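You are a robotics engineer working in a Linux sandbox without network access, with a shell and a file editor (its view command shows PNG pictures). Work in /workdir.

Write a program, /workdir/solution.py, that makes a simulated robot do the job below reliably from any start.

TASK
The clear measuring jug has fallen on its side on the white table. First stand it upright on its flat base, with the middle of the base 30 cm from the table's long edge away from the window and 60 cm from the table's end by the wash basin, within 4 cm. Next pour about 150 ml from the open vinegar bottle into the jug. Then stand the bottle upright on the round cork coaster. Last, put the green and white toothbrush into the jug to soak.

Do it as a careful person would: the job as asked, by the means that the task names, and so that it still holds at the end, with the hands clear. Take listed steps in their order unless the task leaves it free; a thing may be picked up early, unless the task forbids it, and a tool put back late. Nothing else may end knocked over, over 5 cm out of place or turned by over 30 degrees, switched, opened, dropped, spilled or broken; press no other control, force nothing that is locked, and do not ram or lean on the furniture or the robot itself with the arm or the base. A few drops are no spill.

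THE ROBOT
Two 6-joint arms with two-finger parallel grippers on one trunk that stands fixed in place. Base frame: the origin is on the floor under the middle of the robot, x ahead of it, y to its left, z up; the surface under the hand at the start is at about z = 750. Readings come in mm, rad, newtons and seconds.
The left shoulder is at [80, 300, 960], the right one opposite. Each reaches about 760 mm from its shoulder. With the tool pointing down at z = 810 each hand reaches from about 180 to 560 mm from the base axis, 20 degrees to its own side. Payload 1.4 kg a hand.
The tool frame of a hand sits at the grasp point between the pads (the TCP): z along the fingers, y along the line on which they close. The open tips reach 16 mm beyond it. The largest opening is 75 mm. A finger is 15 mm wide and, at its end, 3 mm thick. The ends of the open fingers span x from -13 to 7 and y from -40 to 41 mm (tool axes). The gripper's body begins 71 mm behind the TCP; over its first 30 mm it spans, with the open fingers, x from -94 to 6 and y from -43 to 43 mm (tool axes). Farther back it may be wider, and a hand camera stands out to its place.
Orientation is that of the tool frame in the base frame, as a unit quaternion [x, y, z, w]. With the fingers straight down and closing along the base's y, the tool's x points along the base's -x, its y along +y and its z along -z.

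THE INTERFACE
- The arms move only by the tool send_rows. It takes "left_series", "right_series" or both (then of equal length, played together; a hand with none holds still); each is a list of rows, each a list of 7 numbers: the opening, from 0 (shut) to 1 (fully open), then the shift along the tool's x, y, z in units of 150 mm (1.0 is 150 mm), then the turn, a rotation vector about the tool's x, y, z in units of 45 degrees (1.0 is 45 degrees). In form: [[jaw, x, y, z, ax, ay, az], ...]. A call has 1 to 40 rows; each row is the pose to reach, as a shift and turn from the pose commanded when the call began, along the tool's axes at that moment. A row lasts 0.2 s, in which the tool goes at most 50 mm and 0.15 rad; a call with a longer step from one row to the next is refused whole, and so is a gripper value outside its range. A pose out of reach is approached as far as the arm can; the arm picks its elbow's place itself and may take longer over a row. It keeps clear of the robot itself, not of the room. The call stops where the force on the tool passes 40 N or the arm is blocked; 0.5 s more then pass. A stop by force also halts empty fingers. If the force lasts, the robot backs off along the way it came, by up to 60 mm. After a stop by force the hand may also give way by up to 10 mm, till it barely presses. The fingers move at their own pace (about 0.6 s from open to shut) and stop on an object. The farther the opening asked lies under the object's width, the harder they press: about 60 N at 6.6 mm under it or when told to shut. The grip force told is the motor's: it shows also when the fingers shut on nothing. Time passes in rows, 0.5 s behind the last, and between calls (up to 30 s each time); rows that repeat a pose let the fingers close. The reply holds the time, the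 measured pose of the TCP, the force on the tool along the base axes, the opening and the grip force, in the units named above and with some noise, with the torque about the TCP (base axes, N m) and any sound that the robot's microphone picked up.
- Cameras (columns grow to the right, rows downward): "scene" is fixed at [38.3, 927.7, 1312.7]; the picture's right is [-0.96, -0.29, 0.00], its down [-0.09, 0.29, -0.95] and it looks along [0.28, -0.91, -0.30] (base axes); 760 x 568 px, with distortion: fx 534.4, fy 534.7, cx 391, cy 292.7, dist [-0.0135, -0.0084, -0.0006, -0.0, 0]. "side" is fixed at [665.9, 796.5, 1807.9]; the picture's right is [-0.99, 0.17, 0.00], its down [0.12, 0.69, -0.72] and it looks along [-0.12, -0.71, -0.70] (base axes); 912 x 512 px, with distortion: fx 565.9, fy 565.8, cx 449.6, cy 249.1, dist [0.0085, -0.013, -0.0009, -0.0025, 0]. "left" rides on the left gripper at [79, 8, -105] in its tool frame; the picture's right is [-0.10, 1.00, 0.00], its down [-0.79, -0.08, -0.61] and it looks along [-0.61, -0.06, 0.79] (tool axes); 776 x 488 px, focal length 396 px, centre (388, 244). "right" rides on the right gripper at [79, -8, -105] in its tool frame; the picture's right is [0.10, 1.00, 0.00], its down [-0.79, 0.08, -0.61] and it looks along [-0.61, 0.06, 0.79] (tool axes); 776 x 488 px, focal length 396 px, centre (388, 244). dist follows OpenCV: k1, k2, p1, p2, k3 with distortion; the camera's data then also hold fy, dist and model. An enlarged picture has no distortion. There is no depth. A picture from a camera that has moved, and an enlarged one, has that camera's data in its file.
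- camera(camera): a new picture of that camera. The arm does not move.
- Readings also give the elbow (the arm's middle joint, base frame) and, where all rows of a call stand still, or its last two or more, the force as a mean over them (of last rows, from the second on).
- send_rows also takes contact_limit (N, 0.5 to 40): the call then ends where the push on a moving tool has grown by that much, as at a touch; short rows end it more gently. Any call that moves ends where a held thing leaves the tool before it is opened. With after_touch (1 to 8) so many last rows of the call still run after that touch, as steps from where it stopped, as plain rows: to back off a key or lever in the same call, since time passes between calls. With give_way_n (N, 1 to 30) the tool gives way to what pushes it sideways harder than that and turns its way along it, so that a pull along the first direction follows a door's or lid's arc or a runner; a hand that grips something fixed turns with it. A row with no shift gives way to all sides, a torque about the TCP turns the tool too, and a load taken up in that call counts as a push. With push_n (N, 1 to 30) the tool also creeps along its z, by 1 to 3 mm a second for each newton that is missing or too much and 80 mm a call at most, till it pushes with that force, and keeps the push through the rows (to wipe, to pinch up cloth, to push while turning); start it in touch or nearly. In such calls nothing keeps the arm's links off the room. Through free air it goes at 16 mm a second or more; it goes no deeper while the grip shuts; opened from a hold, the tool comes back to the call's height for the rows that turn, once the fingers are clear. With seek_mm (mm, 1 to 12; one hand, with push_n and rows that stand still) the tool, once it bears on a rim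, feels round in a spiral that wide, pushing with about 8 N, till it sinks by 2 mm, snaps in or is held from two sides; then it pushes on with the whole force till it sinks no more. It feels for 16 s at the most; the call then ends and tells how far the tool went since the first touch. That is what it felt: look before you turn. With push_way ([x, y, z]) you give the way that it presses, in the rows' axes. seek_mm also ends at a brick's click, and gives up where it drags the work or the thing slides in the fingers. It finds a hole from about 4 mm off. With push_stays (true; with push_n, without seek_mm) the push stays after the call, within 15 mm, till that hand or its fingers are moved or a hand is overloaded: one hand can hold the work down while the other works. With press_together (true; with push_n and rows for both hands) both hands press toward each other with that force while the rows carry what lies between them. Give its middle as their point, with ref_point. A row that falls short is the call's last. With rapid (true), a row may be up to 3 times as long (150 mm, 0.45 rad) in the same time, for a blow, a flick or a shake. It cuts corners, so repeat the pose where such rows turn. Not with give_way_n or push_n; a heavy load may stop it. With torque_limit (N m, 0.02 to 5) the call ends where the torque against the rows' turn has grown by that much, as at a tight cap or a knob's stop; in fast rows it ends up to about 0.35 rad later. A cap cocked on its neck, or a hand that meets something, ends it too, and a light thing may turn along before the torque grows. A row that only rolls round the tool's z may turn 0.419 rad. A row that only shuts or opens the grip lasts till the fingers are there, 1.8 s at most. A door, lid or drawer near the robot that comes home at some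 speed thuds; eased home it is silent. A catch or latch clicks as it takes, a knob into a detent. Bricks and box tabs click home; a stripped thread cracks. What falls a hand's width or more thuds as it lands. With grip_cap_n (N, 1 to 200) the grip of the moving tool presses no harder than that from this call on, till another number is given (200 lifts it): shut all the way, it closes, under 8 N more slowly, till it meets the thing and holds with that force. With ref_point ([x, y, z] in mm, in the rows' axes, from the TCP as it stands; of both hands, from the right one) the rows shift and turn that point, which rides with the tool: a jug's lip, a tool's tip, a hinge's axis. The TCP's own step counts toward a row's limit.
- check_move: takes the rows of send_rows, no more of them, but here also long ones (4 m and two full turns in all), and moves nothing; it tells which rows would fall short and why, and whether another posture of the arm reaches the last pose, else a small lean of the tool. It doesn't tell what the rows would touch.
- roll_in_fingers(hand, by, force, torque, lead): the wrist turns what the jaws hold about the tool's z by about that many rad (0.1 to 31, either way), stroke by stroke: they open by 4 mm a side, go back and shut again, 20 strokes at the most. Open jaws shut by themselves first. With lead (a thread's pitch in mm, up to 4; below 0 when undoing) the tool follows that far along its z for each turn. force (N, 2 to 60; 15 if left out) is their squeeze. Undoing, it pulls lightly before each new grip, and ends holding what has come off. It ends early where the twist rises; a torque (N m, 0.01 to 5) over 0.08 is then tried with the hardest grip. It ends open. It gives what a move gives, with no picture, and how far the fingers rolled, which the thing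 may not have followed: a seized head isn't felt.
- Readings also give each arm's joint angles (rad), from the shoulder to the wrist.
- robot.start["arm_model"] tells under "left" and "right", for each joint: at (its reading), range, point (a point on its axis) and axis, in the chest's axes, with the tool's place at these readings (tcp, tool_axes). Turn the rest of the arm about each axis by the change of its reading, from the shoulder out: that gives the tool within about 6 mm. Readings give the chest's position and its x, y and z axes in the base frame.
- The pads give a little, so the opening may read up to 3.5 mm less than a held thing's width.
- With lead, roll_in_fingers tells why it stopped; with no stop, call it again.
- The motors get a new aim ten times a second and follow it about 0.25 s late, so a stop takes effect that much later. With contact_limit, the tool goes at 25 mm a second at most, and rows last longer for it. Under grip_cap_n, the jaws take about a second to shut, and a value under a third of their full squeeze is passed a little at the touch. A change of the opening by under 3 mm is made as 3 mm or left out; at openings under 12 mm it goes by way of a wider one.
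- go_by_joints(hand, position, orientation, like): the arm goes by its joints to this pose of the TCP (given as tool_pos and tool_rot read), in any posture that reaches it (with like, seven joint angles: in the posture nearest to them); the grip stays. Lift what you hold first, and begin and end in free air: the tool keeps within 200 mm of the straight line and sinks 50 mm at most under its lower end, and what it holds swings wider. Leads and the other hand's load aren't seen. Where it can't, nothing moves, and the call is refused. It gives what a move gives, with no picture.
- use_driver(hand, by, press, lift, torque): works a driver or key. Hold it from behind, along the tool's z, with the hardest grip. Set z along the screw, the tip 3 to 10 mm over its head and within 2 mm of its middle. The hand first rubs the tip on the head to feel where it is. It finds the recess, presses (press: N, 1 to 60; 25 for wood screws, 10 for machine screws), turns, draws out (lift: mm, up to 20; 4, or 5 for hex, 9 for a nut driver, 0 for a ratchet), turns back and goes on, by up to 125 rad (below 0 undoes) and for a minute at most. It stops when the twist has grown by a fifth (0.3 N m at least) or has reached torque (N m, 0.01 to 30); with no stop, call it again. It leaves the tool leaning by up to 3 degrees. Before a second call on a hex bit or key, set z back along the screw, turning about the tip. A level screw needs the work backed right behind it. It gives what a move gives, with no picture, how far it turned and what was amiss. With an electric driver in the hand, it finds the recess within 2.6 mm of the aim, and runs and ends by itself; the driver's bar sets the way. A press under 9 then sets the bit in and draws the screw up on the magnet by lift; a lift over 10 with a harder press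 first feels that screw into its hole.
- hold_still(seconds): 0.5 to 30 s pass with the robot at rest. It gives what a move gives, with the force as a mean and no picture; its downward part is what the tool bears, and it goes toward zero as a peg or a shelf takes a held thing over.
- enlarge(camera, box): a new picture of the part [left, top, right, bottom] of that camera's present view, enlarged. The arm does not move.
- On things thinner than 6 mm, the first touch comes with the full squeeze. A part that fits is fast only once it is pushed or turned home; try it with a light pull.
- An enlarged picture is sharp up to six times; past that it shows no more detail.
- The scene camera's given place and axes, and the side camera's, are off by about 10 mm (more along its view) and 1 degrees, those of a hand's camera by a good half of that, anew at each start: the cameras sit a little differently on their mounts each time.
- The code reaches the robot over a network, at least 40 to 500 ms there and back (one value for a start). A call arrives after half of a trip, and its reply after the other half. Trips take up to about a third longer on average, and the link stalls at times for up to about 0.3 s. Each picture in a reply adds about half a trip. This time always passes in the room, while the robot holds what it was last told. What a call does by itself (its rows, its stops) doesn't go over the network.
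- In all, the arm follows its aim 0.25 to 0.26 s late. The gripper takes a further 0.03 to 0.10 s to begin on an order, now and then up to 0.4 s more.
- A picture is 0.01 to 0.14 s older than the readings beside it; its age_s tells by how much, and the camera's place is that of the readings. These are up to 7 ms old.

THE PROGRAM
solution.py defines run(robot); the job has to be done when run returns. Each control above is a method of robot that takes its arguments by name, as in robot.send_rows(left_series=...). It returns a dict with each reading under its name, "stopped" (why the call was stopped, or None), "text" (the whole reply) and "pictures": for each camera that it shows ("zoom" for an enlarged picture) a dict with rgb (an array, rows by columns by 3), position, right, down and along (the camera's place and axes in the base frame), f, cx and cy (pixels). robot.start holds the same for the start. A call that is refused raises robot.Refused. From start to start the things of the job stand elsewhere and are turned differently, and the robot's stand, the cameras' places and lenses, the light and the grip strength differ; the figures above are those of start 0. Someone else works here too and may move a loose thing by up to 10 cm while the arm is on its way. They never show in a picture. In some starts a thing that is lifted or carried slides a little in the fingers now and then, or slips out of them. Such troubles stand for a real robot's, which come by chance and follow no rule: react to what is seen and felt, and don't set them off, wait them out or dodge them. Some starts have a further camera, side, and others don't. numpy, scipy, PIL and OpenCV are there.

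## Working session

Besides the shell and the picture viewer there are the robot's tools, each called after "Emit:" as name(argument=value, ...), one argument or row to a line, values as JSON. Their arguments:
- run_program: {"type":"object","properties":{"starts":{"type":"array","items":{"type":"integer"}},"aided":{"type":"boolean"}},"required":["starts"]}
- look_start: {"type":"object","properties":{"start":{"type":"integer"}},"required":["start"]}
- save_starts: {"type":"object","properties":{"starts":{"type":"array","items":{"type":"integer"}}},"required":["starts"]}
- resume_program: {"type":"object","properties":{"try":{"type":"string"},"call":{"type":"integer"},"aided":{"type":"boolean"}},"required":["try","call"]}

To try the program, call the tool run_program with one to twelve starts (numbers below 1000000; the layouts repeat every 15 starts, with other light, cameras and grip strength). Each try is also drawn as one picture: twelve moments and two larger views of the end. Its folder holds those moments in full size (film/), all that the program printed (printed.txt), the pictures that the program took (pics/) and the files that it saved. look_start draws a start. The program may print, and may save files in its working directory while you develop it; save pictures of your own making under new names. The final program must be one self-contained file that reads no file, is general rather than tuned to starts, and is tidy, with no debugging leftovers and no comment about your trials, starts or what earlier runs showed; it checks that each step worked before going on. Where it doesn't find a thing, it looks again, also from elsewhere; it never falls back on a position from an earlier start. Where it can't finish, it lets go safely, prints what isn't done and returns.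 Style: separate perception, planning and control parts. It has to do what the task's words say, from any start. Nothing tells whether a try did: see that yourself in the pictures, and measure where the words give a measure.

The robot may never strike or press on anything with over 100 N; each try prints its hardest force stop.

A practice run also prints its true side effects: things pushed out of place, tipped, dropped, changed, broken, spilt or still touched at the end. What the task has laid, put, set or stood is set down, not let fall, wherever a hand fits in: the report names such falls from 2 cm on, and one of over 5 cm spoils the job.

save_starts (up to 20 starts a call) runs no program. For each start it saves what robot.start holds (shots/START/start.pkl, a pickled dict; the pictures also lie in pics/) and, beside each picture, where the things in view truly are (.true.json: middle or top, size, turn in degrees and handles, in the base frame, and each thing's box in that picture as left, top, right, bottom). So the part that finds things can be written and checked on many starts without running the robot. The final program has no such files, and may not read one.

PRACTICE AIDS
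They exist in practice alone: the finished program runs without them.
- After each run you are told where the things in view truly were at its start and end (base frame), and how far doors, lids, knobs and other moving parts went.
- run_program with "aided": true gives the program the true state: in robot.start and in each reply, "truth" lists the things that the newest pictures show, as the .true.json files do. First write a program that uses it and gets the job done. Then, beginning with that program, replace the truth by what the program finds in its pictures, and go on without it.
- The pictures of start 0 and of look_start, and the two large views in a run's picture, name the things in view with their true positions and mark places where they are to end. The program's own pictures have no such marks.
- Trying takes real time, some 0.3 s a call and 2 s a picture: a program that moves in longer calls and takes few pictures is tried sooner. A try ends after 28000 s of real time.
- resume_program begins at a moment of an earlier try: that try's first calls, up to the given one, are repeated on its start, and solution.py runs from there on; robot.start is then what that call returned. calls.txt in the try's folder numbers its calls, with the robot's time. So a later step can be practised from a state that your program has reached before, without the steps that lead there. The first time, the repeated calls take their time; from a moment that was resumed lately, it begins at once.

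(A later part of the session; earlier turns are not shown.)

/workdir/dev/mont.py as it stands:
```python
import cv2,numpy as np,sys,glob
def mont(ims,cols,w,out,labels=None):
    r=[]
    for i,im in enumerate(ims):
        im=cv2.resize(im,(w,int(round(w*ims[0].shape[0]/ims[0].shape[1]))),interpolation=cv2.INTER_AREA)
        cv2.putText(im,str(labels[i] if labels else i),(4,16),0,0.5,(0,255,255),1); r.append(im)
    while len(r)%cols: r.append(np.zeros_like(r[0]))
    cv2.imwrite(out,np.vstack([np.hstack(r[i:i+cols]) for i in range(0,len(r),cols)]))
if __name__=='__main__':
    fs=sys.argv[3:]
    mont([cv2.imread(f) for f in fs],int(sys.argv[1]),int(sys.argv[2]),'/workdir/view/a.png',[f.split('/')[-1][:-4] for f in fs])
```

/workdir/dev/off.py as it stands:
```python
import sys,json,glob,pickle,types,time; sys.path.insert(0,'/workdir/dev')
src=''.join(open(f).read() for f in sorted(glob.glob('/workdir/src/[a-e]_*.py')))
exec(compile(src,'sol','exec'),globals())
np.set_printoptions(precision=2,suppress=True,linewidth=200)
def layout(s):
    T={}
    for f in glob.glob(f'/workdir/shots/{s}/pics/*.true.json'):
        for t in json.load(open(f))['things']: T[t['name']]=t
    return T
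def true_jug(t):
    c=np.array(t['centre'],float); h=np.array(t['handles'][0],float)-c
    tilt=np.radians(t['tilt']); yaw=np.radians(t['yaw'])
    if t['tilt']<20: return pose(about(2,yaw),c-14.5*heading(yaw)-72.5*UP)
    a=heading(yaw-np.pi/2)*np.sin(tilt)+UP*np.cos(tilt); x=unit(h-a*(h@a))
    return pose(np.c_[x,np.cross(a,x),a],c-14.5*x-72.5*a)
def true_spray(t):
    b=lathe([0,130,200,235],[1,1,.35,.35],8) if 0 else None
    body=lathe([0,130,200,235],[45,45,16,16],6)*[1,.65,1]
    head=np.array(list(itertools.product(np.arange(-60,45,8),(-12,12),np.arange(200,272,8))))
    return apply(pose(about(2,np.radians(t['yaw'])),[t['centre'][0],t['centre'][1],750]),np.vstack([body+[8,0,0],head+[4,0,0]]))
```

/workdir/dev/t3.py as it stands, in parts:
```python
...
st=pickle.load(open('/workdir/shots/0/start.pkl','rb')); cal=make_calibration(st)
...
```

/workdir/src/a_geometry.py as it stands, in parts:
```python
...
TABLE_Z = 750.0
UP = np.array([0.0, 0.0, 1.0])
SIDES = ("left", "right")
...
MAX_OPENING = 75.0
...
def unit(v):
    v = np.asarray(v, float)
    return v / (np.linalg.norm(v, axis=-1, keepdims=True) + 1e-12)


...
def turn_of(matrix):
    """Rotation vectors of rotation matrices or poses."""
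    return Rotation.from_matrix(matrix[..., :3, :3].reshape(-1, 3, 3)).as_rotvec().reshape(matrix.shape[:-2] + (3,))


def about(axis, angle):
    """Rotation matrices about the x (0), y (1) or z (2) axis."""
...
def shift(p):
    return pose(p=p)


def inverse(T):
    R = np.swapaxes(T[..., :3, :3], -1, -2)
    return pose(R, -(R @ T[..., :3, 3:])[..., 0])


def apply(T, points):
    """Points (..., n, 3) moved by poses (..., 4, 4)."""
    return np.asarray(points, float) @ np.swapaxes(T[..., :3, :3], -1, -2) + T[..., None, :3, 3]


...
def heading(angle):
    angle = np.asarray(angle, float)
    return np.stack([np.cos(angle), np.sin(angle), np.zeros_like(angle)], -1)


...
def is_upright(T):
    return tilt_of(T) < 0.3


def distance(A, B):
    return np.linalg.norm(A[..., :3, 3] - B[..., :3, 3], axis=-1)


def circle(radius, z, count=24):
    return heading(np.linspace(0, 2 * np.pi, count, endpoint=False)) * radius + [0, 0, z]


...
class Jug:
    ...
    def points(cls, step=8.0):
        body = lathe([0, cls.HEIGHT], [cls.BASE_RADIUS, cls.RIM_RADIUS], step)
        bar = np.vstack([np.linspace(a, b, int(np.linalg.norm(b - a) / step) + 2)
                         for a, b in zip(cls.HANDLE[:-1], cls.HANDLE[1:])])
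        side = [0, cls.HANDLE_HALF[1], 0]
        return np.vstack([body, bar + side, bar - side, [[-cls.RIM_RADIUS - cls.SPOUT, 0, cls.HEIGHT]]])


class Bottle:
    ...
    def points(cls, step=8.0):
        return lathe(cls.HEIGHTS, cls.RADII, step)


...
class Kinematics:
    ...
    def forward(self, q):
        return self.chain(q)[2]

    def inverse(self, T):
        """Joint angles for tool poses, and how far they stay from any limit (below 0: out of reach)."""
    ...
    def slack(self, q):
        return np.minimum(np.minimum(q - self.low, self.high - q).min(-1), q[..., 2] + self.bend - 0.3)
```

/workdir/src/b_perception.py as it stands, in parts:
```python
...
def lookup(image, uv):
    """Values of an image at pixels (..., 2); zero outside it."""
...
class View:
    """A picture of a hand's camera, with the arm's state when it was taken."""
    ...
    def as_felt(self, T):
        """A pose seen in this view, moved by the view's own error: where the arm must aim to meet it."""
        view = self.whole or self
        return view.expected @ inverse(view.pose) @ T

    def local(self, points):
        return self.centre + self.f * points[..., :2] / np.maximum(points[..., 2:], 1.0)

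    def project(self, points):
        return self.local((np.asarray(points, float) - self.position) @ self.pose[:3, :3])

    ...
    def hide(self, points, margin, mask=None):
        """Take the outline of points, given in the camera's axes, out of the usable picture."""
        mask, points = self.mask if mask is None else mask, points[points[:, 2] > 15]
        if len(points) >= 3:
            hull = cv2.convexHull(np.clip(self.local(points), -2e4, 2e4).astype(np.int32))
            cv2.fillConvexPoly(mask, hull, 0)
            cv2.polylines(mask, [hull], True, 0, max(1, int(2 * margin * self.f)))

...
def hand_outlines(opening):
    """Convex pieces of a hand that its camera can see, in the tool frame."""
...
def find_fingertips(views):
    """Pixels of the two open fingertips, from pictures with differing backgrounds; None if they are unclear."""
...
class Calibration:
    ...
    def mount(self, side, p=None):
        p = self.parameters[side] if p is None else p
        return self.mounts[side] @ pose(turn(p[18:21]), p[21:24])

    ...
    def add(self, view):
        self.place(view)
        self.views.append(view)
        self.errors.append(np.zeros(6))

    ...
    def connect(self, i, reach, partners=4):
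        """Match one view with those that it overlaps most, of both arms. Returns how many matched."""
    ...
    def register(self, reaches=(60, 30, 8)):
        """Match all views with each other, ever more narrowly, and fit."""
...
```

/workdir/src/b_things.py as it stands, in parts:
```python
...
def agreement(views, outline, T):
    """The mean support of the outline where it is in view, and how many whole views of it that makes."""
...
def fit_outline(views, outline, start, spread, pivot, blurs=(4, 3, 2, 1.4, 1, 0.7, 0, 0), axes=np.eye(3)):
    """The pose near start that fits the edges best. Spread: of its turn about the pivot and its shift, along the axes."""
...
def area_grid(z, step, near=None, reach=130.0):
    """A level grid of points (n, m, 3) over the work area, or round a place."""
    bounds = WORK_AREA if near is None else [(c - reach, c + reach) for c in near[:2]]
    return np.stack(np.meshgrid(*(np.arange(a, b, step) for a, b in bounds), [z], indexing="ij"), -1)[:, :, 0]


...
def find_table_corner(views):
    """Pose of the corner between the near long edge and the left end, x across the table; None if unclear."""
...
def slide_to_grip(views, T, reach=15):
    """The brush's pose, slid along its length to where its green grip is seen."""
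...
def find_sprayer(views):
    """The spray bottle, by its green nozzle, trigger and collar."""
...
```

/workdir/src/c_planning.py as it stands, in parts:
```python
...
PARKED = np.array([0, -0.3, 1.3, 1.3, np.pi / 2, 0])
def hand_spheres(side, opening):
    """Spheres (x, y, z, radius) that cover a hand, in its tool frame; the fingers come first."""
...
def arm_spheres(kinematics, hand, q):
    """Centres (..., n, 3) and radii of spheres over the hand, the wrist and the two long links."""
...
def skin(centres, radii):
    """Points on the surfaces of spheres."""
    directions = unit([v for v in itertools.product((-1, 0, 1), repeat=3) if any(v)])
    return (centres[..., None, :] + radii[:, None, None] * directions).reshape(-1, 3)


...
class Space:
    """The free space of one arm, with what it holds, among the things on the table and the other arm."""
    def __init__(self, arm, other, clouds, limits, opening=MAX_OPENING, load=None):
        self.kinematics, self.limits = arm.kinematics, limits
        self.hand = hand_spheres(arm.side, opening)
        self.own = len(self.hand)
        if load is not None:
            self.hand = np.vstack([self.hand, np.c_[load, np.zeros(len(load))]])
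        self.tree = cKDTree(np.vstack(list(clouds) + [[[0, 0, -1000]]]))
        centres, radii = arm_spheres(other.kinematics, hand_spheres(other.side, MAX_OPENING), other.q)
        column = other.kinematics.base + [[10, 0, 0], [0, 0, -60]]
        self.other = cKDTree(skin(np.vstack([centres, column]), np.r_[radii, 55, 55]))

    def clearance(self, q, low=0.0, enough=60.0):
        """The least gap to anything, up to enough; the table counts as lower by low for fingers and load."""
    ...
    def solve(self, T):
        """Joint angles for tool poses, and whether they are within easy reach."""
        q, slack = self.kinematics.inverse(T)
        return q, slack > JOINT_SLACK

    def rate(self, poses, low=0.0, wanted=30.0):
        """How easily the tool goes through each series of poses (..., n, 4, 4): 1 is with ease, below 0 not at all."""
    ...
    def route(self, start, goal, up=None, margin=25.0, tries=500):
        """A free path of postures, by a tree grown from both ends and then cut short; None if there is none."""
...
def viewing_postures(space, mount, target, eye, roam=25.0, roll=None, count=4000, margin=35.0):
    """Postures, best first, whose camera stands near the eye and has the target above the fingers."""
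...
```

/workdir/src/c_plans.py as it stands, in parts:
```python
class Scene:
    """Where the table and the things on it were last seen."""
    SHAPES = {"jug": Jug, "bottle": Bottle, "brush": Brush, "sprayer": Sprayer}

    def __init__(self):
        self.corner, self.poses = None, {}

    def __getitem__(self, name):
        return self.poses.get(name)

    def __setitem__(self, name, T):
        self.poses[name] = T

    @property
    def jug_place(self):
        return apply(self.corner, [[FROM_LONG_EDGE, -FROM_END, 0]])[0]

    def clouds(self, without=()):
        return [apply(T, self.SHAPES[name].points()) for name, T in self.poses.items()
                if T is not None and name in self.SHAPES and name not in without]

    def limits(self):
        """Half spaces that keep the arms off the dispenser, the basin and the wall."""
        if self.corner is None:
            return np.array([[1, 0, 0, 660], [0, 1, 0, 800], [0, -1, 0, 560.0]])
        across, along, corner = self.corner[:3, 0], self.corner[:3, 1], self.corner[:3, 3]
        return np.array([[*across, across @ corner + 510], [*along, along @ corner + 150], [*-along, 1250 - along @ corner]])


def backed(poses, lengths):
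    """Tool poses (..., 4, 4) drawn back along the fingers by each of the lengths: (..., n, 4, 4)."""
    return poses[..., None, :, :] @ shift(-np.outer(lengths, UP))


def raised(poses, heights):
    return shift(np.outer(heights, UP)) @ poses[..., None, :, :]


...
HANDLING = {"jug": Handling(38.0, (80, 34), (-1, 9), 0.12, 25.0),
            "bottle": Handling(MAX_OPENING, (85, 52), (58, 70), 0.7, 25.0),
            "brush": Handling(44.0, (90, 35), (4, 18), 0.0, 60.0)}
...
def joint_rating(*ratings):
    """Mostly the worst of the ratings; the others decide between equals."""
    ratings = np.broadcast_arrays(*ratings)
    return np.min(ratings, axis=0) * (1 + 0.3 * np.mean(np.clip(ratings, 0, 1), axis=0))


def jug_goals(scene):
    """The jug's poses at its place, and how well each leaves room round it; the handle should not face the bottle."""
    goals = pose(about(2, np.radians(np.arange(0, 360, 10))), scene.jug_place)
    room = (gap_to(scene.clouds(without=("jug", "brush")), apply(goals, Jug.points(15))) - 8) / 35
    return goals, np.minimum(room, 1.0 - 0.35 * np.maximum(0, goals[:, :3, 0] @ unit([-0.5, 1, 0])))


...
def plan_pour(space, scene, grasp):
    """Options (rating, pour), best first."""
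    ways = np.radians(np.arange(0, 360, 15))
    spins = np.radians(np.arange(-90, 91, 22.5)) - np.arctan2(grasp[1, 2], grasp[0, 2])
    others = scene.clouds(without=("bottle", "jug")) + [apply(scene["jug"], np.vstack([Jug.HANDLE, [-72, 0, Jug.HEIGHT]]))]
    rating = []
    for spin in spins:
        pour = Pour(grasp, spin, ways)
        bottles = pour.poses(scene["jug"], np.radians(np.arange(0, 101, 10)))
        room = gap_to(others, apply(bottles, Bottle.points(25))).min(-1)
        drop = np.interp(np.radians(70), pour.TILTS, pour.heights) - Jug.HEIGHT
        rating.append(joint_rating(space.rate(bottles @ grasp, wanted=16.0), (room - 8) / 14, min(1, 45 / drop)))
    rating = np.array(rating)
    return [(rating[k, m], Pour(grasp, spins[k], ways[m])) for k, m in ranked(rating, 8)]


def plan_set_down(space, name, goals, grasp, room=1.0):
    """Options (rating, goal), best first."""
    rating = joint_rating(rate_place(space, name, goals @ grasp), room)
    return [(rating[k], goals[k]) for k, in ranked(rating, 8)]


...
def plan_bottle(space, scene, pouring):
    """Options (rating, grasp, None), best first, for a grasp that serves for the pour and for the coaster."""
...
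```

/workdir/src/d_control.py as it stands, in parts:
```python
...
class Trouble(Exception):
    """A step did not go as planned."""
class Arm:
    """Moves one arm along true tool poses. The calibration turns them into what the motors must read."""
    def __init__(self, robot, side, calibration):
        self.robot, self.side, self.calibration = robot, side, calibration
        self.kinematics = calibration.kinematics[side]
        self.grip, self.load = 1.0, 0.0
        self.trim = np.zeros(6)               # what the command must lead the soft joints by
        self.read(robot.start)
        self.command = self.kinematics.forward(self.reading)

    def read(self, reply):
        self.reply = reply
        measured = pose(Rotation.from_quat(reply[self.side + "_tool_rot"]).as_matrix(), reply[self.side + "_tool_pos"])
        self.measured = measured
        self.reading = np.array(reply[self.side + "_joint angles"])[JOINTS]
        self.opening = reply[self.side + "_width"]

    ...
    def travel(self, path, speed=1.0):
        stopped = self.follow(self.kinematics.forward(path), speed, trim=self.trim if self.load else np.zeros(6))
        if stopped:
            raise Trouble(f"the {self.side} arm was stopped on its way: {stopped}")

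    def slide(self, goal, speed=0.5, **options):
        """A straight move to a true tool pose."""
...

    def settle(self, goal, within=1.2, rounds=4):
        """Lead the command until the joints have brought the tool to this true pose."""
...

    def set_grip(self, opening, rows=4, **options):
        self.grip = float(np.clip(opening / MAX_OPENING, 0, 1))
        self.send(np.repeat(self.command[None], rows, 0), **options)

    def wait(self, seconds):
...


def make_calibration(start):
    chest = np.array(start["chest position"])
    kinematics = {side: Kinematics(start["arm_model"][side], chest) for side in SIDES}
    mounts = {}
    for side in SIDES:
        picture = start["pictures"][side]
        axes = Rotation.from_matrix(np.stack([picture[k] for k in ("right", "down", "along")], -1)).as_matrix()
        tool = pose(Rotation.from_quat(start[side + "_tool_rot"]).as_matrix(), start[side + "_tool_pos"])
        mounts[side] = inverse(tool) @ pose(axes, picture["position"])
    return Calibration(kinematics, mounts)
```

```bash
cd /workdir && python3 - <<'E'
s=open('/workdir/src/c_plans.py').read()
s=s.replace('''        rating.append(joint_rating(space.rate(bottles @ grasp, wanted=16.0), (room - 8) / 14, min(1, 45 / drop)))
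''','''        rating.append(joint_rating(space.rate(bottles @ grasp, wanted=16.0), (room - 8) / 14, min(1, 45 / drop), open_view))
''').replace('''    rating = []
    for spin in spins:''','''    open_view = 0.8 + 0.2 * heading(ways) @ unit((space.other_shoulder - scene["jug"][:3, 3]) * [0.3, 1, 0])
    rating = []
    for spin in spins:''')
open('/workdir/src/c_plans.py','w').write(s)
s=open('/workdir/src/c_planning.py').read()
s=s.replace("self.kinematics, self.limits = arm.kinematics, limits","self.kinematics, self.limits, self.other_shoulder = arm.kinematics, limits, other.kinematics.base")
open('/workdir/src/c_planning.py','w').write(s)
s=open('/workdir/src/d_control.py').read()
s=s.replace('''        self.grip, self.load = 1.0, 0.0
''','''        self.grip = 1.0
        self.holds, self.held = None, None    # the name of the thing in the hand, and its pose in the tool frame
''').replace('''    @property
    def pose(self):''','''    @property
    def load(self):
        return HANDLING[self.holds].mass if self.holds else 0.0

    @property
    def pose(self):''')
s=s.replace('''def make_calibration(start):''','''class Eyes:
    """Takes pictures with the hands' cameras and ties each into the calibration."""

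    def __init__(self, robot, arms, calibration, scene):
        self.robot, self.arms, self.calibration, self.scene = robot, arms, calibration, scene

    def look(self, arm, tie=True):
        arm.wait(0.5)
        view = View(self.robot.camera(camera=arm.side)["pictures"][arm.side], arm.side, arm.reading, arm.opening, arm.load)
        self.calibration.add(view)
        self.mask(view)
        if tie and self.calibration.connect(len(self.calibration.views) - 1, reach=24):
            self.calibration.solve(rounds=4)
        return view

    def enlarge(self, view, points):
        """A sharper picture of the points, while the arm still stands where it took the view."""
        pixels, size = view.project(points), np.array(view.rgb.shape[1::-1], float)
        box = size * np.clip((np.ptp(pixels, axis=0) / size).max() * 1.15, 1 / 6, 1)
        corner = np.clip((pixels.min(0) + pixels.max(0) - box) / 2, 0, size - box)
        picture = self.robot.enlarge(camera=view.side, box=np.r_[corner, corner + box].round().tolist())["pictures"]["zoom"]
        part = View(picture, view.side, view.q, view.opening, view.load, whole=view)
        self.mask(part)
        return part

    def mask(self, view):
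        """Mark what the arms hide, and where known things hide the table."""
        to_camera = inverse(view.pose)
        for piece in hand_outlines(view.opening):
            view.hide(apply(inverse(self.calibration.mount(view.side)), piece), 0.015 if self.calibration.fingertips else 0.06)
        for arm in self.arms.values():
            hand = hand_spheres(arm.side, arm.opening)
            centres, radii = arm_spheres(arm.kinematics, hand, arm.q)
            for k in range(len(hand) + 3 if arm.side == view.side else 0, len(radii)):
                view.hide(apply(to_camera, skin(centres[k:k + 1], radii[k:k + 1])), 0.005)
            if arm.holds:
                self.scene[arm.holds] = arm.pose @ arm.held
        for cloud in self.scene.clouds():
            view.hide(apply(to_camera, cloud), 0.02, view.bare)


def make_calibration(start):''')
open('/workdir/src/d_control.py','w').write(s)
E
cat > src/e_job.py <<'E'
# ======================================================================================
# The job
# ======================================================================================

# where the cameras go for the first look round: place, the point of the table looked at, and the wrist's roll
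SURVEY = {"left": [((330, 150, 1200), (450, 200), 0), ((420, 380, 1150), (420, 360), 1.6),
                   ((300, 560, 1150), (300, 560), -1.6), ((470, 540, 1150), (480, 560), -1.6),
                   ((450, 230, 1170), (440, 230), -1.6), ((330, 100, 1150), (330, 80), 1.6),
                   ((480, 20, 1150), (470, -20), 1.6), ((250, 330, 1150), (480, 400), 0)],
          "right": [((280, -200, 1180), (470, -180), 0), ((420, -100, 1150), (420, -110), -1.6),
                    ((300, -50, 1150), (300, -50), -1.6), ((450, -240, 1170), (440, -230), 1.6),
                    ((320, -330, 1150), (330, -340), 1.6), ((480, 30, 1150), (470, 50), -1.6),
                    ((350, -420, 1150), (420, -200), -1.0), ((250, -330, 1200), (560, -420), 0)]}
TALLEST = 270.0
FINDERS = {"jug": find_jug, "bottle": find_bottle, "brush": find_brush, "coaster": find_coaster}
OUTLINES = {"jug": jug_outline, "bottle": bottle_outline, "brush": brush_outline, "coaster": coaster_outline}
MIDDLES = {"jug": (0, 0, 72), "bottle": (0, 0, 110), "brush": (-30, 0, 0), "coaster": (0, 0, 0)}


class Skills:
    """Looking, taking and setting down, each checked by the cameras."""

    def __init__(self, robot):
        self.calibration, self.scene = make_calibration(robot.start), Scene()
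        self.arms = {side: Arm(robot, side, self.calibration) for side in SIDES}
        self.eyes = Eyes(robot, self.arms, self.calibration, self.scene)
        self.unseen = [area_grid(TABLE_Z + TALLEST, 25.0).reshape(-1, 3)]

    def other(self, arm):
        return self.arms[SIDES[1 - SIDES.index(arm.side)]]

    def space(self, arm, without=(), opening=None, loaded=True, extra=()):
        other = self.other(arm)
        if other.holds:
            self.scene[other.holds] = other.pose @ other.held
        clouds = self.scene.clouds(without=(arm.holds, *without)) + self.unseen + list(extra)
        load = apply(arm.held, Scene.SHAPES[arm.holds].points(14.0)) if arm.holds and loaded else None
        return Space(arm, other, clouds, self.scene.limits(), opening or max(arm.opening, arm.grip * MAX_OPENING), load)

    def go(self, arm, postures, speed=1.0):
        """Take the arm to the first of the postures that it has a way to. Returns its index, or None."""
        space = self.space(arm)
        up = arm.held[:3, 2] if arm.holds == "bottle" else None
        for margin in (28.0, 16.0):
            for k, q in enumerate(postures):
                path = space.route(arm.q, q, up, margin, tries=300)
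                if path is not None:
                    arm.travel(path, speed)
                    return k
        return None

    def reach(self, arm, tools, speed=1.0):
        k = self.go(arm, arm.kinematics.inverse(np.array(tools))[0], speed)
        if k is None:
            raise Trouble(f"the {arm.side} arm finds no free way")
        return k

    def park(self, arm):
        arm.grip = 1.0
        if np.abs(arm.q - PARKED).max() > 0.15:
            self.go(arm, [PARKED, PARKED + [0, -0.2, -0.2, 0, 0, 0]])

    def view_from(self, arm, target, eye, roam=40.0, roll=None, extra=(), tie=True):
        """Look at the target from about the eye. Returns the view, or None if the arm cannot get there."""
        arm.grip = 1.0
        postures = viewing_postures(self.space(arm, extra=extra), self.calibration.mount(arm.side),
                                    np.asarray(target, float), np.asarray(eye, float), roam, roll)
        return None if self.go(arm, postures[:12:4]) is None else self.eyes.look(arm, tie)

    def views_of(self, place, high=330.0):
        """New views of a place from several sides, one after the other, by the free arms."""
        arms = sorted((a for a in self.arms.values() if not a.holds), key=lambda a: np.linalg.norm(a.kinematics.base - place))
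        for arm in arms:
            toward = unit((arm.kinematics.base - place) * [1, 1, 0])
            for angle, away in ((0.8, 150), (-0.8, 150), (0, 40)):
                view = self.view_from(arm, place, place + about(2, angle) @ toward * away + high * UP)
                if view is not None:
                    yield view
            self.park(arm)

    def locate(self, name, near=None, views=()):
        """Find a thing: first round the place where it should be, then anywhere."""
        views = list(views)
        places = [] if near is None else [np.r_[near[:2], TABLE_Z + 40]]
        places += [np.array([x, y, TABLE_Z + 40]) for y in (-150, 150, -400, 400) for x in (320, 500)]
        for k, place in enumerate(places):
            for view in self.views_of(place):
                views.append(view)
                T = FINDERS[name](views[-6:], near if k == 0 else None) if len(views) > 1 else None
                if T is not None:
                    self.scene[name] = T
                    return T
        raise Trouble(f"the {name} is nowhere to be seen")

    def recheck(self, name, view):
        """The pose of a thing on the table as a close view shows it; Trouble if it is not about where it was."""
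        T, outline = self.scene[name], OUTLINES[name]
        spread = [0, 0, 0 if name == "bottle" else 0.04, 4, 4, 0]
        found = fit_outline([view], outline, T, spread, MIDDLES[name], (3, 2, 1.4, 1, 0.7, 0, 0))
        support, seen = agreement([view], outline, found)
        print("  recheck", name, np.round(found[:3, 3] - T[:3, 3], 1), round(support, 2), round(seen, 2), np.round((view.as_felt(found) - found)[:3, 3], 1))
        if support < 0.2 or distance(found, T) > 20:
            raise Trouble(f"the {name} is no longer where it was")
        self.scene[name] = slide_to_grip([view], found) if name == "brush" else found
        return view.as_felt(self.scene[name])

    def check_hold(self, arm, views, slack=1.0):
        """Fit the held thing's pose in the hand; Trouble if the hand does not hold it."""
        name, outline = arm.holds, OUTLINES[arm.holds]
        tool = views[0].pose @ inverse(self.calibration.mount(arm.side))
        start = tool @ arm.held
        spread = slack * np.array([0.04, 0.08, 0.04, 4, 1, 4])
        found = fit_outline(views, outline, start, spread, inverse(arm.held)[:3, 3], axes=tool[:3, :3])
        support, seen = agreement(views, outline, found)
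        change = inverse(tool) @ found @ inverse(arm.held)
        print("  hold", name, np.round(change[:3, 3], 1), np.round(np.degrees(turn_of(change)), 1), round(support, 2), round(seen, 2), arm.opening)
        low, high = HANDLING[name].held
        if support < 0.15 or not low <= arm.opening <= high:
            raise Trouble(f"the {name} is not in the hand")
        arm.held = inverse(tool) @ found

    def take(self, arm, name, options):
        """Grasp a thing by the first option that the arm has a way to, and lift it."""
        handling = HANDLING[name]
        self.park(self.other(arm))
        arm.grip = handling.opening / MAX_OPENING
        k = self.reach(arm, [backed(self.scene[name] @ grasp, handling.standoffs[:1])[0] for _, grasp, _ in options])
        grasp, thing = options[k][1], self.scene[name]
        for standoff in handling.standoffs:
            arm.move_to(backed(thing @ grasp, [standoff])[0])
            thing = self.recheck(name, self.eyes.look(arm))
        arm.move_to(thing @ grasp, speed=0.25)
        arm.set_grip(0, rows=6)
        arm.holds, arm.held = name, inverse(arm.pose) @ thing
        arm.held[:3, 3] = inverse(grasp)[:3, 3] * [0, 1, 0] + arm.held[:3, 3] * [1, 0, 1]
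        self.check_hold(arm, [self.eyes.look(arm, tie=False)])
        self.lift(arm)
        self.check_hold(arm, [self.eyes.look(arm)])
        return options[k]

    def lift(self, arm):
        """Raise the held thing, a little to the side where that keeps it clearer of its neighbours."""
        space = self.space(arm)
        ways = np.vstack([[0, 0, 0], circle(0.4, 0, 8)]) + UP
        poses = shift(ways[:, None] * np.array([15, 30, 45, 60])[:, None]) @ arm.pose
        q, ok = space.solve(poses)
        score = space.clearance(q, low=100, enough=25).mean(1) + 100 * ok.all(1) + 2 * (np.arange(len(ways)) == 0)
        arm.move_to(poses[score.argmax(), -1], speed=0.3, within=3.0)

    def side_view(self, arm, target, high):
        """A view by the other hand from the side, out of this arm's way."""
        helper = self.other(arm)
        toward = unit((helper.kinematics.base - target) * [1, 1, 0])
        return self.view_from(helper, target, target + 270 * toward + high * UP, roam=50.0)

    def set_down(self, arm, options):
        """Carry the held thing over the first goal that the arm has a way to, lower it there and let go."""
        name = arm.holds
        k = self.reach(arm, [raised(goal @ inverse(arm.held), [50])[0] for _, goal in options], speed=0.7)
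        goal = options[k][1]
        arm.move_to(raised(goal @ inverse(arm.held), [25])[0], within=3.0)
        side = self.side_view(arm, apply(goal, [MIDDLES[name]])[0], 150)
        self.check_hold(arm, [self.eyes.look(arm)] + ([side] if side else []))
        arm.move_to(raised(goal @ inverse(arm.held), [8])[0], speed=0.3)
        arm.slide(raised(goal @ inverse(arm.held), [-3])[0], speed=0.1)
        print("  down", np.round((arm.pose @ arm.held - goal)[:3, 3], 1), arm.reply[arm.side + "_contact_force"])
        self.let_go(arm, goal)

    def let_go(self, arm, T):
        name, handling = arm.holds, HANDLING[arm.holds]
        self.scene[name] = T
        arm.set_grip(handling.opening, rows=5)
        arm.holds = arm.held = None
        arm.slide(backed(arm.pose, handling.standoffs[:1])[0], speed=0.3)


class Job(Skills):
    """The steps of the task."""

    def leave_start(self):
        """Draw the shut hands back and up, clear of whatever stands near them."""
        for arm in self.arms.values():
            arm.set_grip(0, rows=3)
            arm.slide(shift([-40, 0, 12]) @ arm.pose, 0.6)
            arm.slide(shift([0, 0, 105]) @ arm.pose, 0.8)
            arm.grip = 1.0
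            arm.travel(np.linspace(arm.q, PARKED, 20))

    def survey(self):
        self.leave_start()
        calibration, scene = self.calibration, self.scene
        for side, arm in self.arms.items():
            for eye, target, roll in SURVEY[side]:
                self.view_from(arm, np.r_[target, TABLE_Z], eye, 25.0, roll, tie=False)
            self.park(arm)
        views = list(calibration.views)
        for side in SIDES:
            own = [view for view in views if view.side == side]
            tips = find_fingertips(own)
            if tips is not None:
                calibration.fingertips[side] = own[0], tips
        calibration.register((60, 15))
        scene.corner = find_table_corner(views)
        scene["sprayer"] = find_sprayer(views)
        for name, find in FINDERS.items():
            scene[name] = find(views)
        self.unseen = []
        for name, T in scene.poses.items():
            print(name, None if T is None else np.round(T[:3, 3]))

    def best_arm(self, name, plan):
        """The arm with the best options for a thing, and those options."""
        choices = []
        for arm in self.arms.values():
            self.park(self.other(arm))
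            options = plan(self.space(arm, without=(name, "brush"), opening=HANDLING[name].opening), self.scene)
            choices += [(options[0][0], arm, options)] if options else []
        if not choices:
            raise Trouble(f"no hand can take the {name} as it lies")
        return max(choices, key=lambda choice: choice[0])[1:]

    def stand_jug(self):
        arm, options = self.best_arm("jug", plan_jug)
        self.take(arm, "jug", options)
        goals, room = jug_goals(self.scene)
        space = self.space(arm, without=("brush",), opening=HANDLING["jug"].opening, loaded=False)
        self.set_down(arm, plan_set_down(space, "jug", goals, inverse(arm.held), room))
        T = self.locate("jug", self.scene.jug_place)
        print("jug at", np.round(T[:3, 3] - self.scene.jug_place, 1), is_upright(T))

    def take_bottle(self):
        arm = self.arms["left"]
        self.park(self.other(arm))
        options = plan_bottle(self.space(arm, without=("bottle",), opening=MAX_OPENING), self.scene, True)
        self.take(arm, "bottle", options)


def run(robot):
    job = Job(robot)
    try:
        job.survey()
        job.stand_jug()
        job.take_bottle()
    finally:
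        import pickle
        for v in job.calibration.views: v.cache = {}
        pickle.dump((job.calibration.parameters, job.calibration.errors, job.calibration.matches, job.scene.corner, job.scene.poses), open("state.pkl", "wb"))
E
python3 - <<'E'
s=open('/workdir/src/d_control.py').read()
s=s.replace('''    def set_grip(''','''    def move_to(self, goal, speed=0.5, within=1.2):
        stopped = self.slide(goal, speed)
        if stopped:
            raise Trouble(f"the {self.side} hand was stopped: {stopped}")
        before = inverse(goal) @ self.pose
        self.settle(goal, within)
        miss = inverse(goal) @ self.pose
        print("  move", np.round(before[:3, 3], 1), np.round(np.degrees(turn_of(before)), 1), "->", np.round(miss[:3, 3], 1), np.round(np.degrees(turn_of(miss)), 1), np.round(self.trim, 3))

    def set_grip(''')
open('/workdir/src/d_control.py','w').write(s)
E
cat > build.sh <<'E'
#!/bin/sh
cd /workdir && cat src/a_geometry.py src/b_perception.py src/b_things.py src/b_vinegar.py src/c_planning.py src/c_plans.py src/d_control.py src/e_job.py $1 > solution.py && python3 -m py_compile solution.py && python3 -m pyflakes solution.py 2>/dev/null; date
E
touch src/b_vinegar.py; chmod +x build.sh; ./build.sh
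```

```text
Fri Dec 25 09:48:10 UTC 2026
```

Emit:
run_program(
  starts=[2],
)

```text
start 2: the program crashed; ended at 277 s after 102 calls; force stops 0; side effects: none; picture: runs/008_start2/film.png
truly, at the start (base frame, mm): measuring jug middle [423.0, -133.0, 798.0], turned -81.0 degrees; white table top [720.0, -90.0, 750.0], turned -90.0 degrees; vinegar bottle middle [527.0, 193.0, 866.0], turned 83.0 degrees; coaster middle [482.0, 493.0, 753.0], turned -82.0 degrees; old toothbrush middle [288.0, -209.0, 758.0], turned -63.0 degrees; lid middle [330.0, 323.0, 759.0], turned -90.0 degrees; spray bottle trigger middle [480.0, -305.0, 975.0], turned to -0.0 degrees (shut 0.0, open 20.0); spray bottle middle [515.0, -317.0, 885.0], turned -20.0 degrees; dry dropping middle [611.0, 328.0, 752.0], turned -35.0 degrees; blue cold water paddle middle [750.0, 348.0, 950.0], turned to -0.0 degrees (shut 0.0, open 20.0); red hot water paddle middle [754.0, 451.0, 950.0], turned to -0.0 degrees (shut 0.0, open 20.0); drip tray grille middle [782.0, 402.0, 778.0], turned -92.0 degrees; drip tray middle [782.0, 402.0, 768.0], turned -92.0 degrees; bar of soap middle [649.0, -70.0, 765.0], turned -90.0 degrees
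truly, at the end (base frame, mm): measuring jug middle [511.0, 53.0, 822.0], turned 15.0 degrees; white table top [720.0, -90.0, 750.0], turned -90.0 degrees; vinegar bottle middle [527.0, 193.0, 866.0], turned 83.0 degrees; coaster middle [482.0, 493.0, 753.0], turned -82.0 degrees; old toothbrush middle [288.0, -209.0, 758.0], turned -63.0 degrees; spray bottle trigger middle [480.0, -305.0, 975.0], turned to -0.0 degrees (shut 0.0, open 20.0); lid middle [330.0, 323.0, 759.0], turned -90.0 degrees; bar of soap middle [649.0, -70.0, 765.0], turned -90.0 degrees; blue cold water paddle middle [750.0, 348.0, 950.0], turned to -0.0 degrees (shut 0.0, open 20.0); spray bottle middle [515.0, -317.0, 885.0], turned -20.0 degrees; red hot water paddle middle [754.0, 451.0, 950.0], turned to -0.0 degrees (shut 0.0, open 20.0)
truly, parts that move: spray bottle trigger turns from 0 (shut) to 20 (open) degrees: -0 at the start, -0 to -0 on the way, -0 at the end; blue cold water paddle turns from 0 (shut) to 20 (open) degrees: -0 at the start, -0 to -0 on the way, -0 at the end; red hot water paddle turns from 0 (shut) to 20 (open) degrees: -0 at the start, -0 to -0 on the way, -0 at the end
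sprayer [ 510. -316.  750.]
jug [ 484. -105.  798.]
bottle [517. 195. 750.]
brush [ 282. -209.  755.]
coaster None
  move [ 2.2  4.1 -1.6] [-0.4 -0.3 -0.6] -> [-0.3  0.4 -0. ] [-0.2 -0.  -0.1] [ 0.004  0.011  0.002 -0.005  0.007 -0.004]
  recheck jug [-0.7  0.6  0. ] 0.62 0.64 [-2.4 -0.7  1.3]
  move [-1.1 -4.4 -2.3] [0.5 0.1 0.7] -> [ 0.2 -0.4  1.3] [-0.   0.1 -0.1] [-0.004  0.002 -0.009  0.004 -0.005  0.002]
  recheck jug [0.1 0.7 0. ] 0.53 0.61 [-0.6  1.4  0.3]
  move [ 0.4  3.9 -3.5] [-0.4 -0.2 -0.6] -> [-1.1 -0.7  0.8] [ 0.1 -0.1  0.1] [-0.004  0.004 -0.007 -0.     0.002 -0.005]
  hold jug [-0.9  0.1 -1. ] [-11.5  -1.5  -4.2] 0.45 0.51 5.9
  move [ -5.5 -21.3   9.2] [ 2.6 -0.5  1. ] -> [ 0.5 -2.3  0.3] [ 0.8 -0.5  0.1] [-0.002 -0.025 -0.02  -0.003  0.008 -0.007]
  hold jug [-1.8 -0.8  1.8] [-0.8 -2.5  0.8] 0.57 0.53 5.5
  move [-10.8   0.6  -8.2] [-0.2 -0.7  0.9] -> [ 0.1  0.3 -0.1] [-0.1 -0.2  0.3] [-0.003 -0.    -0.004 -0.033 -0.     0.01 ]
  hold jug [ 8.   0.1 -9.6] [-0.7 -2.3  0.2] 0.5 1.32 5.5
  move [ 2.5  4.  -0.9] [-0.4 -0.1 -0.2] -> [ 0.8 -0.2  0.7] [-0.2  0.3  0.1] [ 0.004  0.002 -0.016 -0.018  0.007  0.009]
  down [-0.4 -0.4 -0.2] [-1.0, 1.4, 0.4]
jug at [-4.3 -1.6  0. ] True
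Traceback (most recent call last):
  File "solution.py", line 1654, in run
    job.take_bottle()
    ~~~~~~~~~~~~~~~^^
  File "solution.py", line 1645, in take_bottle
    options = plan_bottle(self.space(arm, without=("bottle",), opening=MAX_OPENING), self.scene, True)
  File "solution.py", line 1212, in plan_bottle
    later = [plan_set_down(space, "bottle", coaster_goals(scene), grasp)]
                                            ~~~~~~~~~~~~~^^^^^^^
  File "solution.py", line 1205, in coaster_goals
    return spun(shift(scene["coaster"][:3, 3] + Coaster.HEIGHT * UP))
                      ~~~~~~~~~~~~~~~~^^^^^^^
TypeError: 'NoneType' object is not subscriptable
```

```bash
cd /workdir; wc -l src/*.py; ls runs/008_start2/pics/*.png | tr '\n' ' ' | sed 's#runs/008_start2/pics/##g'; python3 dev/mont.py 4 440 $(ls runs/008_start2/pics/*.png | tail -n 10) runs/008_start2/pics/0{19,2?}_left.png
```

```text
  220 src/a_geometry.py
  329 src/b_perception.py
  287 src/b_things.py
    0 src/b_vinegar.py
  191 src/c_planning.py
  223 src/c_plans.py
  161 src/d_control.py
  247 src/e_job.py
 1658 total
000_left.png 000_right.png 000_scene.png 000_side.png 015_left.png 019_left.png 025_left.png 028_left.png 035_left.png 038_left.png 044_right.png 049_right.png 053_right.png 059_right.png 062_right.png 067_right.png 071_right.png 078_left.png 086_left.png 095_left.png 100_left.png 108_right.png 111_left.png 122_left.png 127_left.png 
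```

View /workdir/view/a.png

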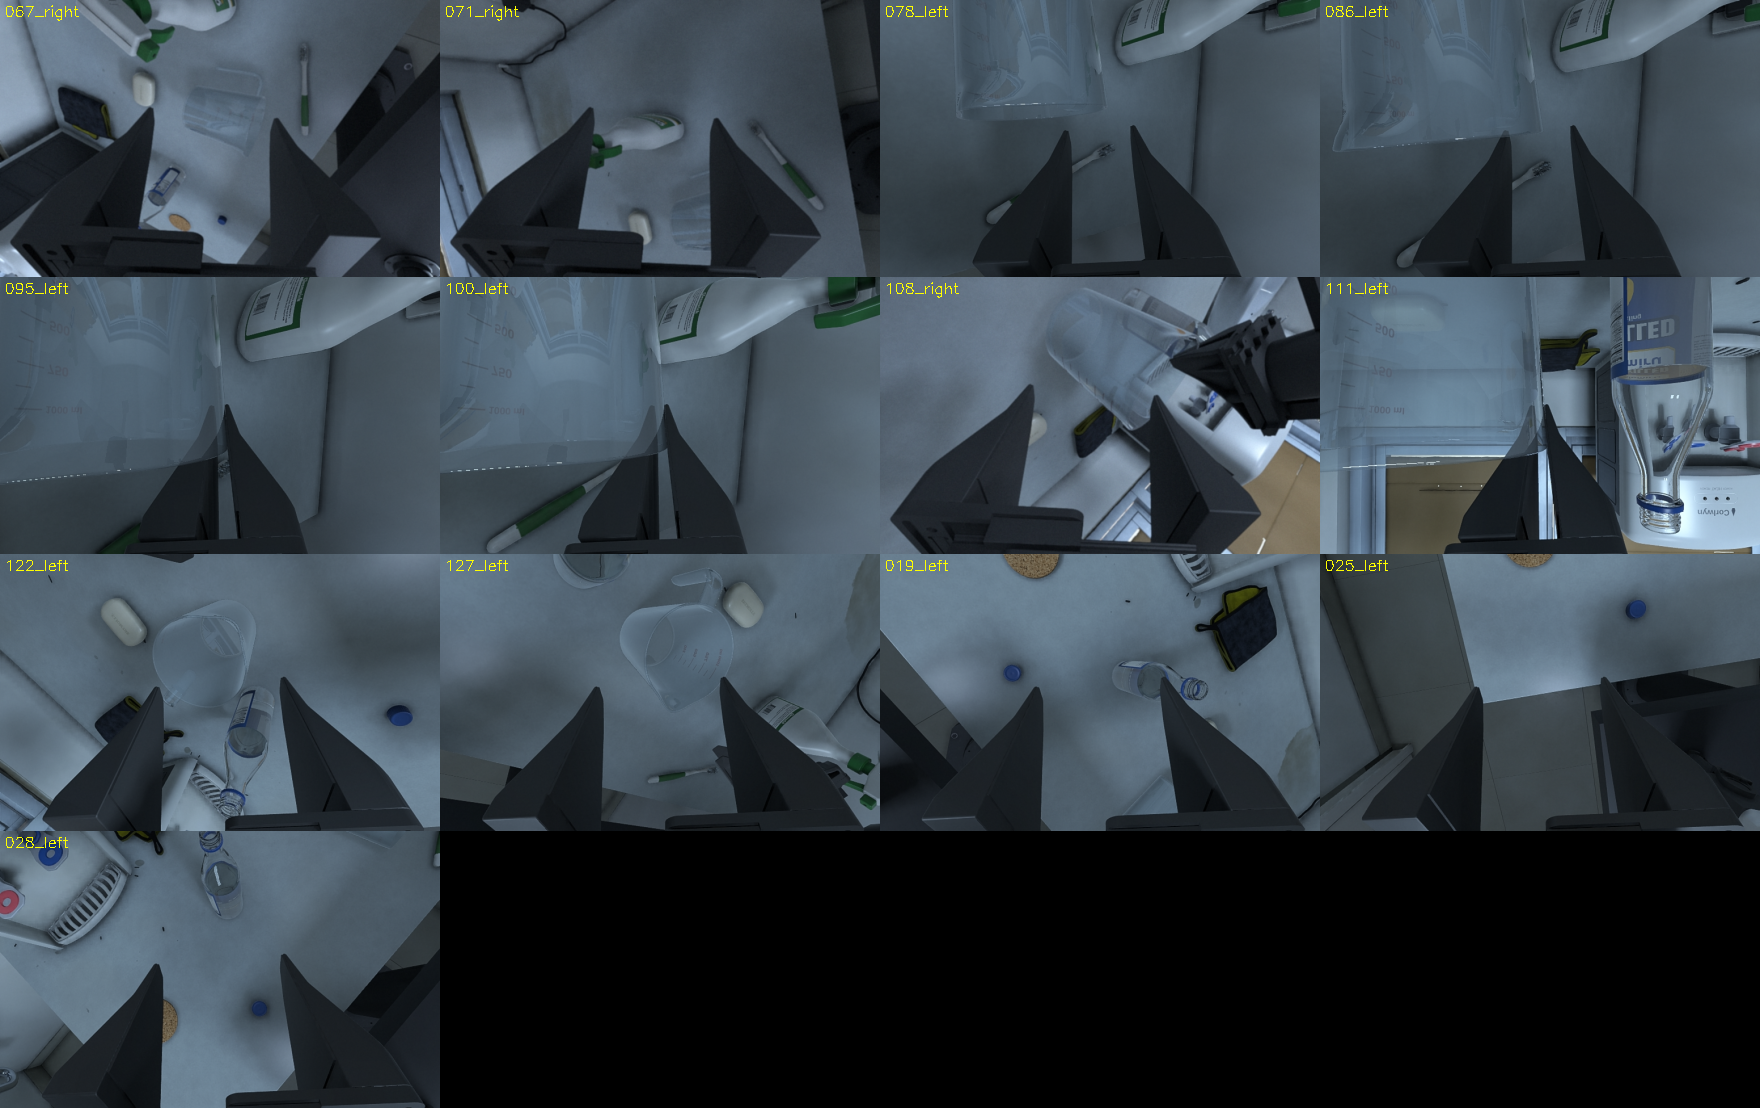

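```bash
cd /workdir && ls -l --time-style=full-iso runs/008_start2 runs/007_start14 runs/007_start0| awk '{print $7,$9}' | cut -c1-8,19-; head -c 1500 runs/008_start2/calls.txt; tail -n 40 runs/008_start2/calls.txt | cut -c1-100; nproc; uptime
```

```text
 
 
09:26:07 cal.pkl
09:28:05 cal2.pkl
00:00:00 calls.txt
09:25:29 film
00:00:00 film.png
09:25:08 log.pkl
09:24:59 pics
09:19:06 printed.txt
09:19:04 solution.py
 
 
 
09:26:36 cal.pkl
09:28:18 cal2.pkl
00:00:00 calls.txt
09:24:15 film
00:00:00 film.png
09:23:52 log.pkl
09:23:43 pics
09:18:09 printed.txt
09:18:08 solution.py
 
 
 
00:00:00 calls.txt
10:00:53 film
00:00:00 film.png
10:00:14 pics
10:00:27 printed.txt
09:50:09 solution.py
10:00:27 state.pkl
1 1.9 s send_rows
2 3.5 s send_rows
3 5.7 s send_rows
4 8.8 s send_rows
5 10.5 s send_rows
6 12.1 s send_rows
7 14.2 s send_rows
8 17.4 s send_rows
9 24.2 s send_rows
10 25.4 s hold_still
11 25.6 s camera
12 28.0 s send_rows
13 29.2 s hold_still
14 29.4 s camera
15 38.6 s send_rows
16 43.5 s send_rows
17 44.7 s hold_still
18 45.0 s camera
19 48.4 s send_rows
20 49.6 s hold_still
21 49.9 s camera
22 59.0 s send_rows
23 63.8 s send_rows
24 65.0 s hold_still
25 65.2 s camera
26 67.2 s send_rows
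27 68.5 s hold_still
28 68.7 s camera
29 76.1 s send_rows
30 80.7 s send_rows
31 81.9 s hold_still
32 82.2 s camera
33 91.3 s send_rows
34 94.0 s send_rows
35 95.3 s hold_still
36 95.5 s camera
37 97.3 s send_rows
38 98.5 s hold_still
39 98.7 s camera
40 107.9 s send_rows
41 113.0 s send_rows
42 114.2 s hold_still
43 114.5 s camera
44 116.4 s send_rows
45 117.7 s hold_still
46 117.9 s camera
47 126.9 s send_rows
48 129.4 s send_rows
49 130.6 s hold_still
50 130.9 s camera
51 134.0 s send_rows
52 135.3 s hold_still
53 135.5 s camera
54 140.2 s send_rows
55 177.6 s send_rows
56 178.7 s send_rows
57 180.2 s send_rows
58 181.5 s hold_still
59 181.7 s camera
60 184.9 s send_rows
61 186.5 s send_rows
62 188.2 s send_rows
63 189.7 s send_rows
64 191.2 s send_rows
65 192.5 s hold_still
66 192.7 s camera
67 196.3 s send_rows
68 197.9 s send_rows
69 199.4 s send_rows
70 201.0 s send_rows
71 202.6 s send_rows
72 204.7 s send_rows
73 205.9 s hold_still
74 206.1 s camera
75 208.9 s send_rows
76 210.5 63 189.7 s send_rows
64 191.2 s send_rows
65 192.5 s hold_still
66 192.7 s camera
67 196.3 s send_rows
68 197.9 s send_rows
69 199.4 s send_rows
70 201.0 s send_rows
71 202.6 s send_rows
72 204.7 s send_rows
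73 205.9 s hold_still
74 206.1 s camera
75 208.9 s send_rows
76 210.5 s send_rows
77 211.7 s hold_still
78 211.9 s camera
79 224.3 s send_rows
80 225.4 s send_rows
81 226.8 s send_rows
82 228.3 s send_rows
83 232.5 s send_rows
84 233.7 s hold_still
85 233.9 s camera
86 236.6 s hold_still
87 236.8 s camera
88 239.0 s send_rows
89 240.6 s send_rows
90 242.1 s send_rows
91 243.7 s send_rows
92 245.7 s send_rows
93 247.6 s send_rows
94 250.5 s send_rows
95 254.8 s send_rows
96 256.0 s hold_still
97 256.2 s camera
98 266.7 s send_rows
99 267.9 s send_rows
100 269.1 s hold_still
101 269.3 s camera
102 276.6 s send_rows
2
 10:01:28 up  1:55,  0 users,  load average: 0.10, 0.11, 0.20
```

```bash
cd /workdir && cat > dev/sv.py <<'E'
exec(open('/workdir/dev/t3.py').read().split("if __name__")[0])
rng=np.random.default_rng(0)
slab=area_grid(TABLE_Z+270,25.).reshape(-1,3)
g=np.array(list(itertools.product(np.arange(140,661,30),np.arange(-560,741,30))),float)
P=np.vstack([np.c_[g,0*g[:,0]+750],np.c_[g,0*g[:,0]+970]])
w=np.r_[np.where((g[:,1]>-450),1,0.3)*np.where(g[:,0]>600,0.6,1),np.where((g[:,0]>270)&(g[:,1]<450),0.5,0.0)]
cand={}
for s in SIDES:
    o='left' if s=='right' else 'right'
    S=Space(arms[s],arms[o],[slab],Scene().limits()); k=S.kinematics
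    q=rng.uniform([-1.3,-0.6,0.4,-0.5,0.6,-1.85],[1.3,0.9,2.2,1.42,2.55,1.85],(60000,6)); q=q[k.slack(q)>0.1]
    C=k.forward(q)@cal.mount(s); m=(C[:,2,2]<-0.55)&(C[:,2,3]<1330); q,C=q[m],C[m]
    m=np.concatenate([S.clearance(x) for x in np.array_split(q,20)])>40; q,C=q[m][:9000],C[m][:9000]
    v=View(st['pictures'][s],s,0,75,0)
    for piece in hand_outlines(75): v.hide(apply(inverse(cal.mount(s)),piece),0.08)
    v.mask[:14]=0; v.mask[:,:20]=0; v.mask[:,-20:]=0
    Q=[]
    for c in np.array_split(C,20):
        L=apply(inverse(c),P); d=np.linalg.norm(L,axis=-1); inc=(c[:,2,3,None]-750)/np.linalg.norm(P*[1,1,0]+[0,0,750]-c[:,None,:3,3],axis=-1)
        Q.append((lookup(v.mask,v.local(L))*np.clip(480/d,0,1)**2*np.clip((inc-0.45)/0.3,0,1)).astype(np.float32))
    cand[s]=(q,np.vstack(Q)); print(s,len(q))
slots=[(s,r) for s in SIDES for r in (1,1,1,0,-1,-1,-1,0)[:8 if s=='left' else 7]]
pick={}
for it in range(4):
    for i,(s,r) in enumerate(slots):
        cov=sum((cand[slots[j][0]][1][k] for j,k in pick.items() if j!=i),np.zeros(len(P),np.float32))
        q,Q=cand[s]; ok=(np.abs(q[:,5])<0.6) if r==0 else q[:,5]*r>0.8
        gain=((1-0.45**Q[ok])@(w*0.45**cov))
        pick[i]=np.nonzero(ok)[0][gain.argmax()]
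    cov=sum(cand[slots[j][0]][1][k] for j,k in pick.items()); print((w*(1-0.45**cov)).sum()/w.sum())
for s in SIDES:
    qs=[cand[s][0][pick[i]] for i in pick if slots[i][0]==s]
    best=min(itertools.permutations(range(len(qs))),key=lambda p:np.abs(np.diff([PARKED]+[qs[i] for i in p]+[PARKED],axis=0)).max(1).sum())
    print(s,[[round(float(x),2) for x in qs[i]] for i in best],np.abs(np.diff([PARKED]+[qs[i] for i in best]+[PARKED],axis=0)).max(1).sum())
    print((cal.kinematics[s].forward(np.array(qs)[list(best)])@cal.mount(s))[:,:3,3].round().tolist())
n=len(g); c=cov[:n].reshape(18,-1); print('\n'.join(''.join(str(min(9,int(x))) for x in r[::-1]) for r in c[::-1][::2])); print(); c=cov[n:].reshape(18,-1); print('\n'.join(''.join(str(min(9,int(x))) for x in r[::-1]) for r in c[::-1][::2]))
E
python3 dev/sv.py
```

```text
left 385
right 250
0.8440920258623963
0.8587613916800768
0.866517894038296
0.8678401212128349
left [[-0.74, -0.31, 1.77, 1.28, 1.07, 1.08], [-0.7, -0.43, 1.84, 1.25, 1.22, 1.64], [0.67, -0.44, 1.74, 1.42, 1.48, 1.66], [1.19, -0.31, 1.65, 1.37, 1.88, -0.47], [1.19, -0.35, 1.97, 1.37, 2.48, -1.67], [0.57, -0.27, 1.91, 1.36, 2.42, -1.39], [0.26, -0.4, 1.91, 1.21, 2.52, -1.29], [0.45, -0.27, 1.65, 1.32, 1.83, -0.49]] 8.563255651320073
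[[251.0, 310.0, 1200.0], [288.0, 314.0, 1219.0], [122.0, 88.0, 1212.0], [177.0, 221.0, 1179.0], [248.0, 162.0, 1244.0], [286.0, 307.0, 1232.0], [225.0, 382.0, 1256.0], [217.0, 312.0, 1169.0]]
right [[-0.34, -0.31, 1.67, 1.38, 1.23, 1.29], [-0.48, -0.51, 1.7, 1.41, 1.2, 1.68], [-0.04, -0.29, 1.72, 1.3, 0.68, 1.36], [-0.4, -0.23, 1.62, 1.38, 1.34, 0.53], [-0.19, -0.37, 1.75, 1.35, 1.66, -1.52], [1.16, -0.29, 1.59, 1.41, 2.43, -1.83], [1.23, 0.07, 1.5, 1.04, 2.08, -1.77]] 8.575785604742716
[[258.0, -232.0, 1220.0], [255.0, -246.0, 1265.0], [222.0, -182.0, 1275.0], [207.0, -286.0, 1167.0], [238.0, -466.0, 1196.0], [259.0, -157.0, 1329.0], [303.0, -19.0, 1240.0]]
00111122232333221111111112222222222222222210
01112233334333332332211122222223322333222211
11122333344454233333332233333332443333333221
11223333444555434333323233344332333443333211
12233222233322233444333344433233332244333211
11222322201122223344442234322232223322223221
11222232211222212224443443332222222322221112
11122222321122222323432322223322222221220110
11111223333222221111111111111122122221111100

00111122001222222111111121112111112122211211
01111111221222121222322322222222321332212211
01112222113233221213333555432433334322331000
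00111122244445334344445543433243334444433221
00012222455556334443434555444223455555543110
00001223454466554332244445533111335555443211
00002223322133321233444333443101222223432221
00000122322423100122444332223211222133221000
00000000001121000111222001111000012221200000
```

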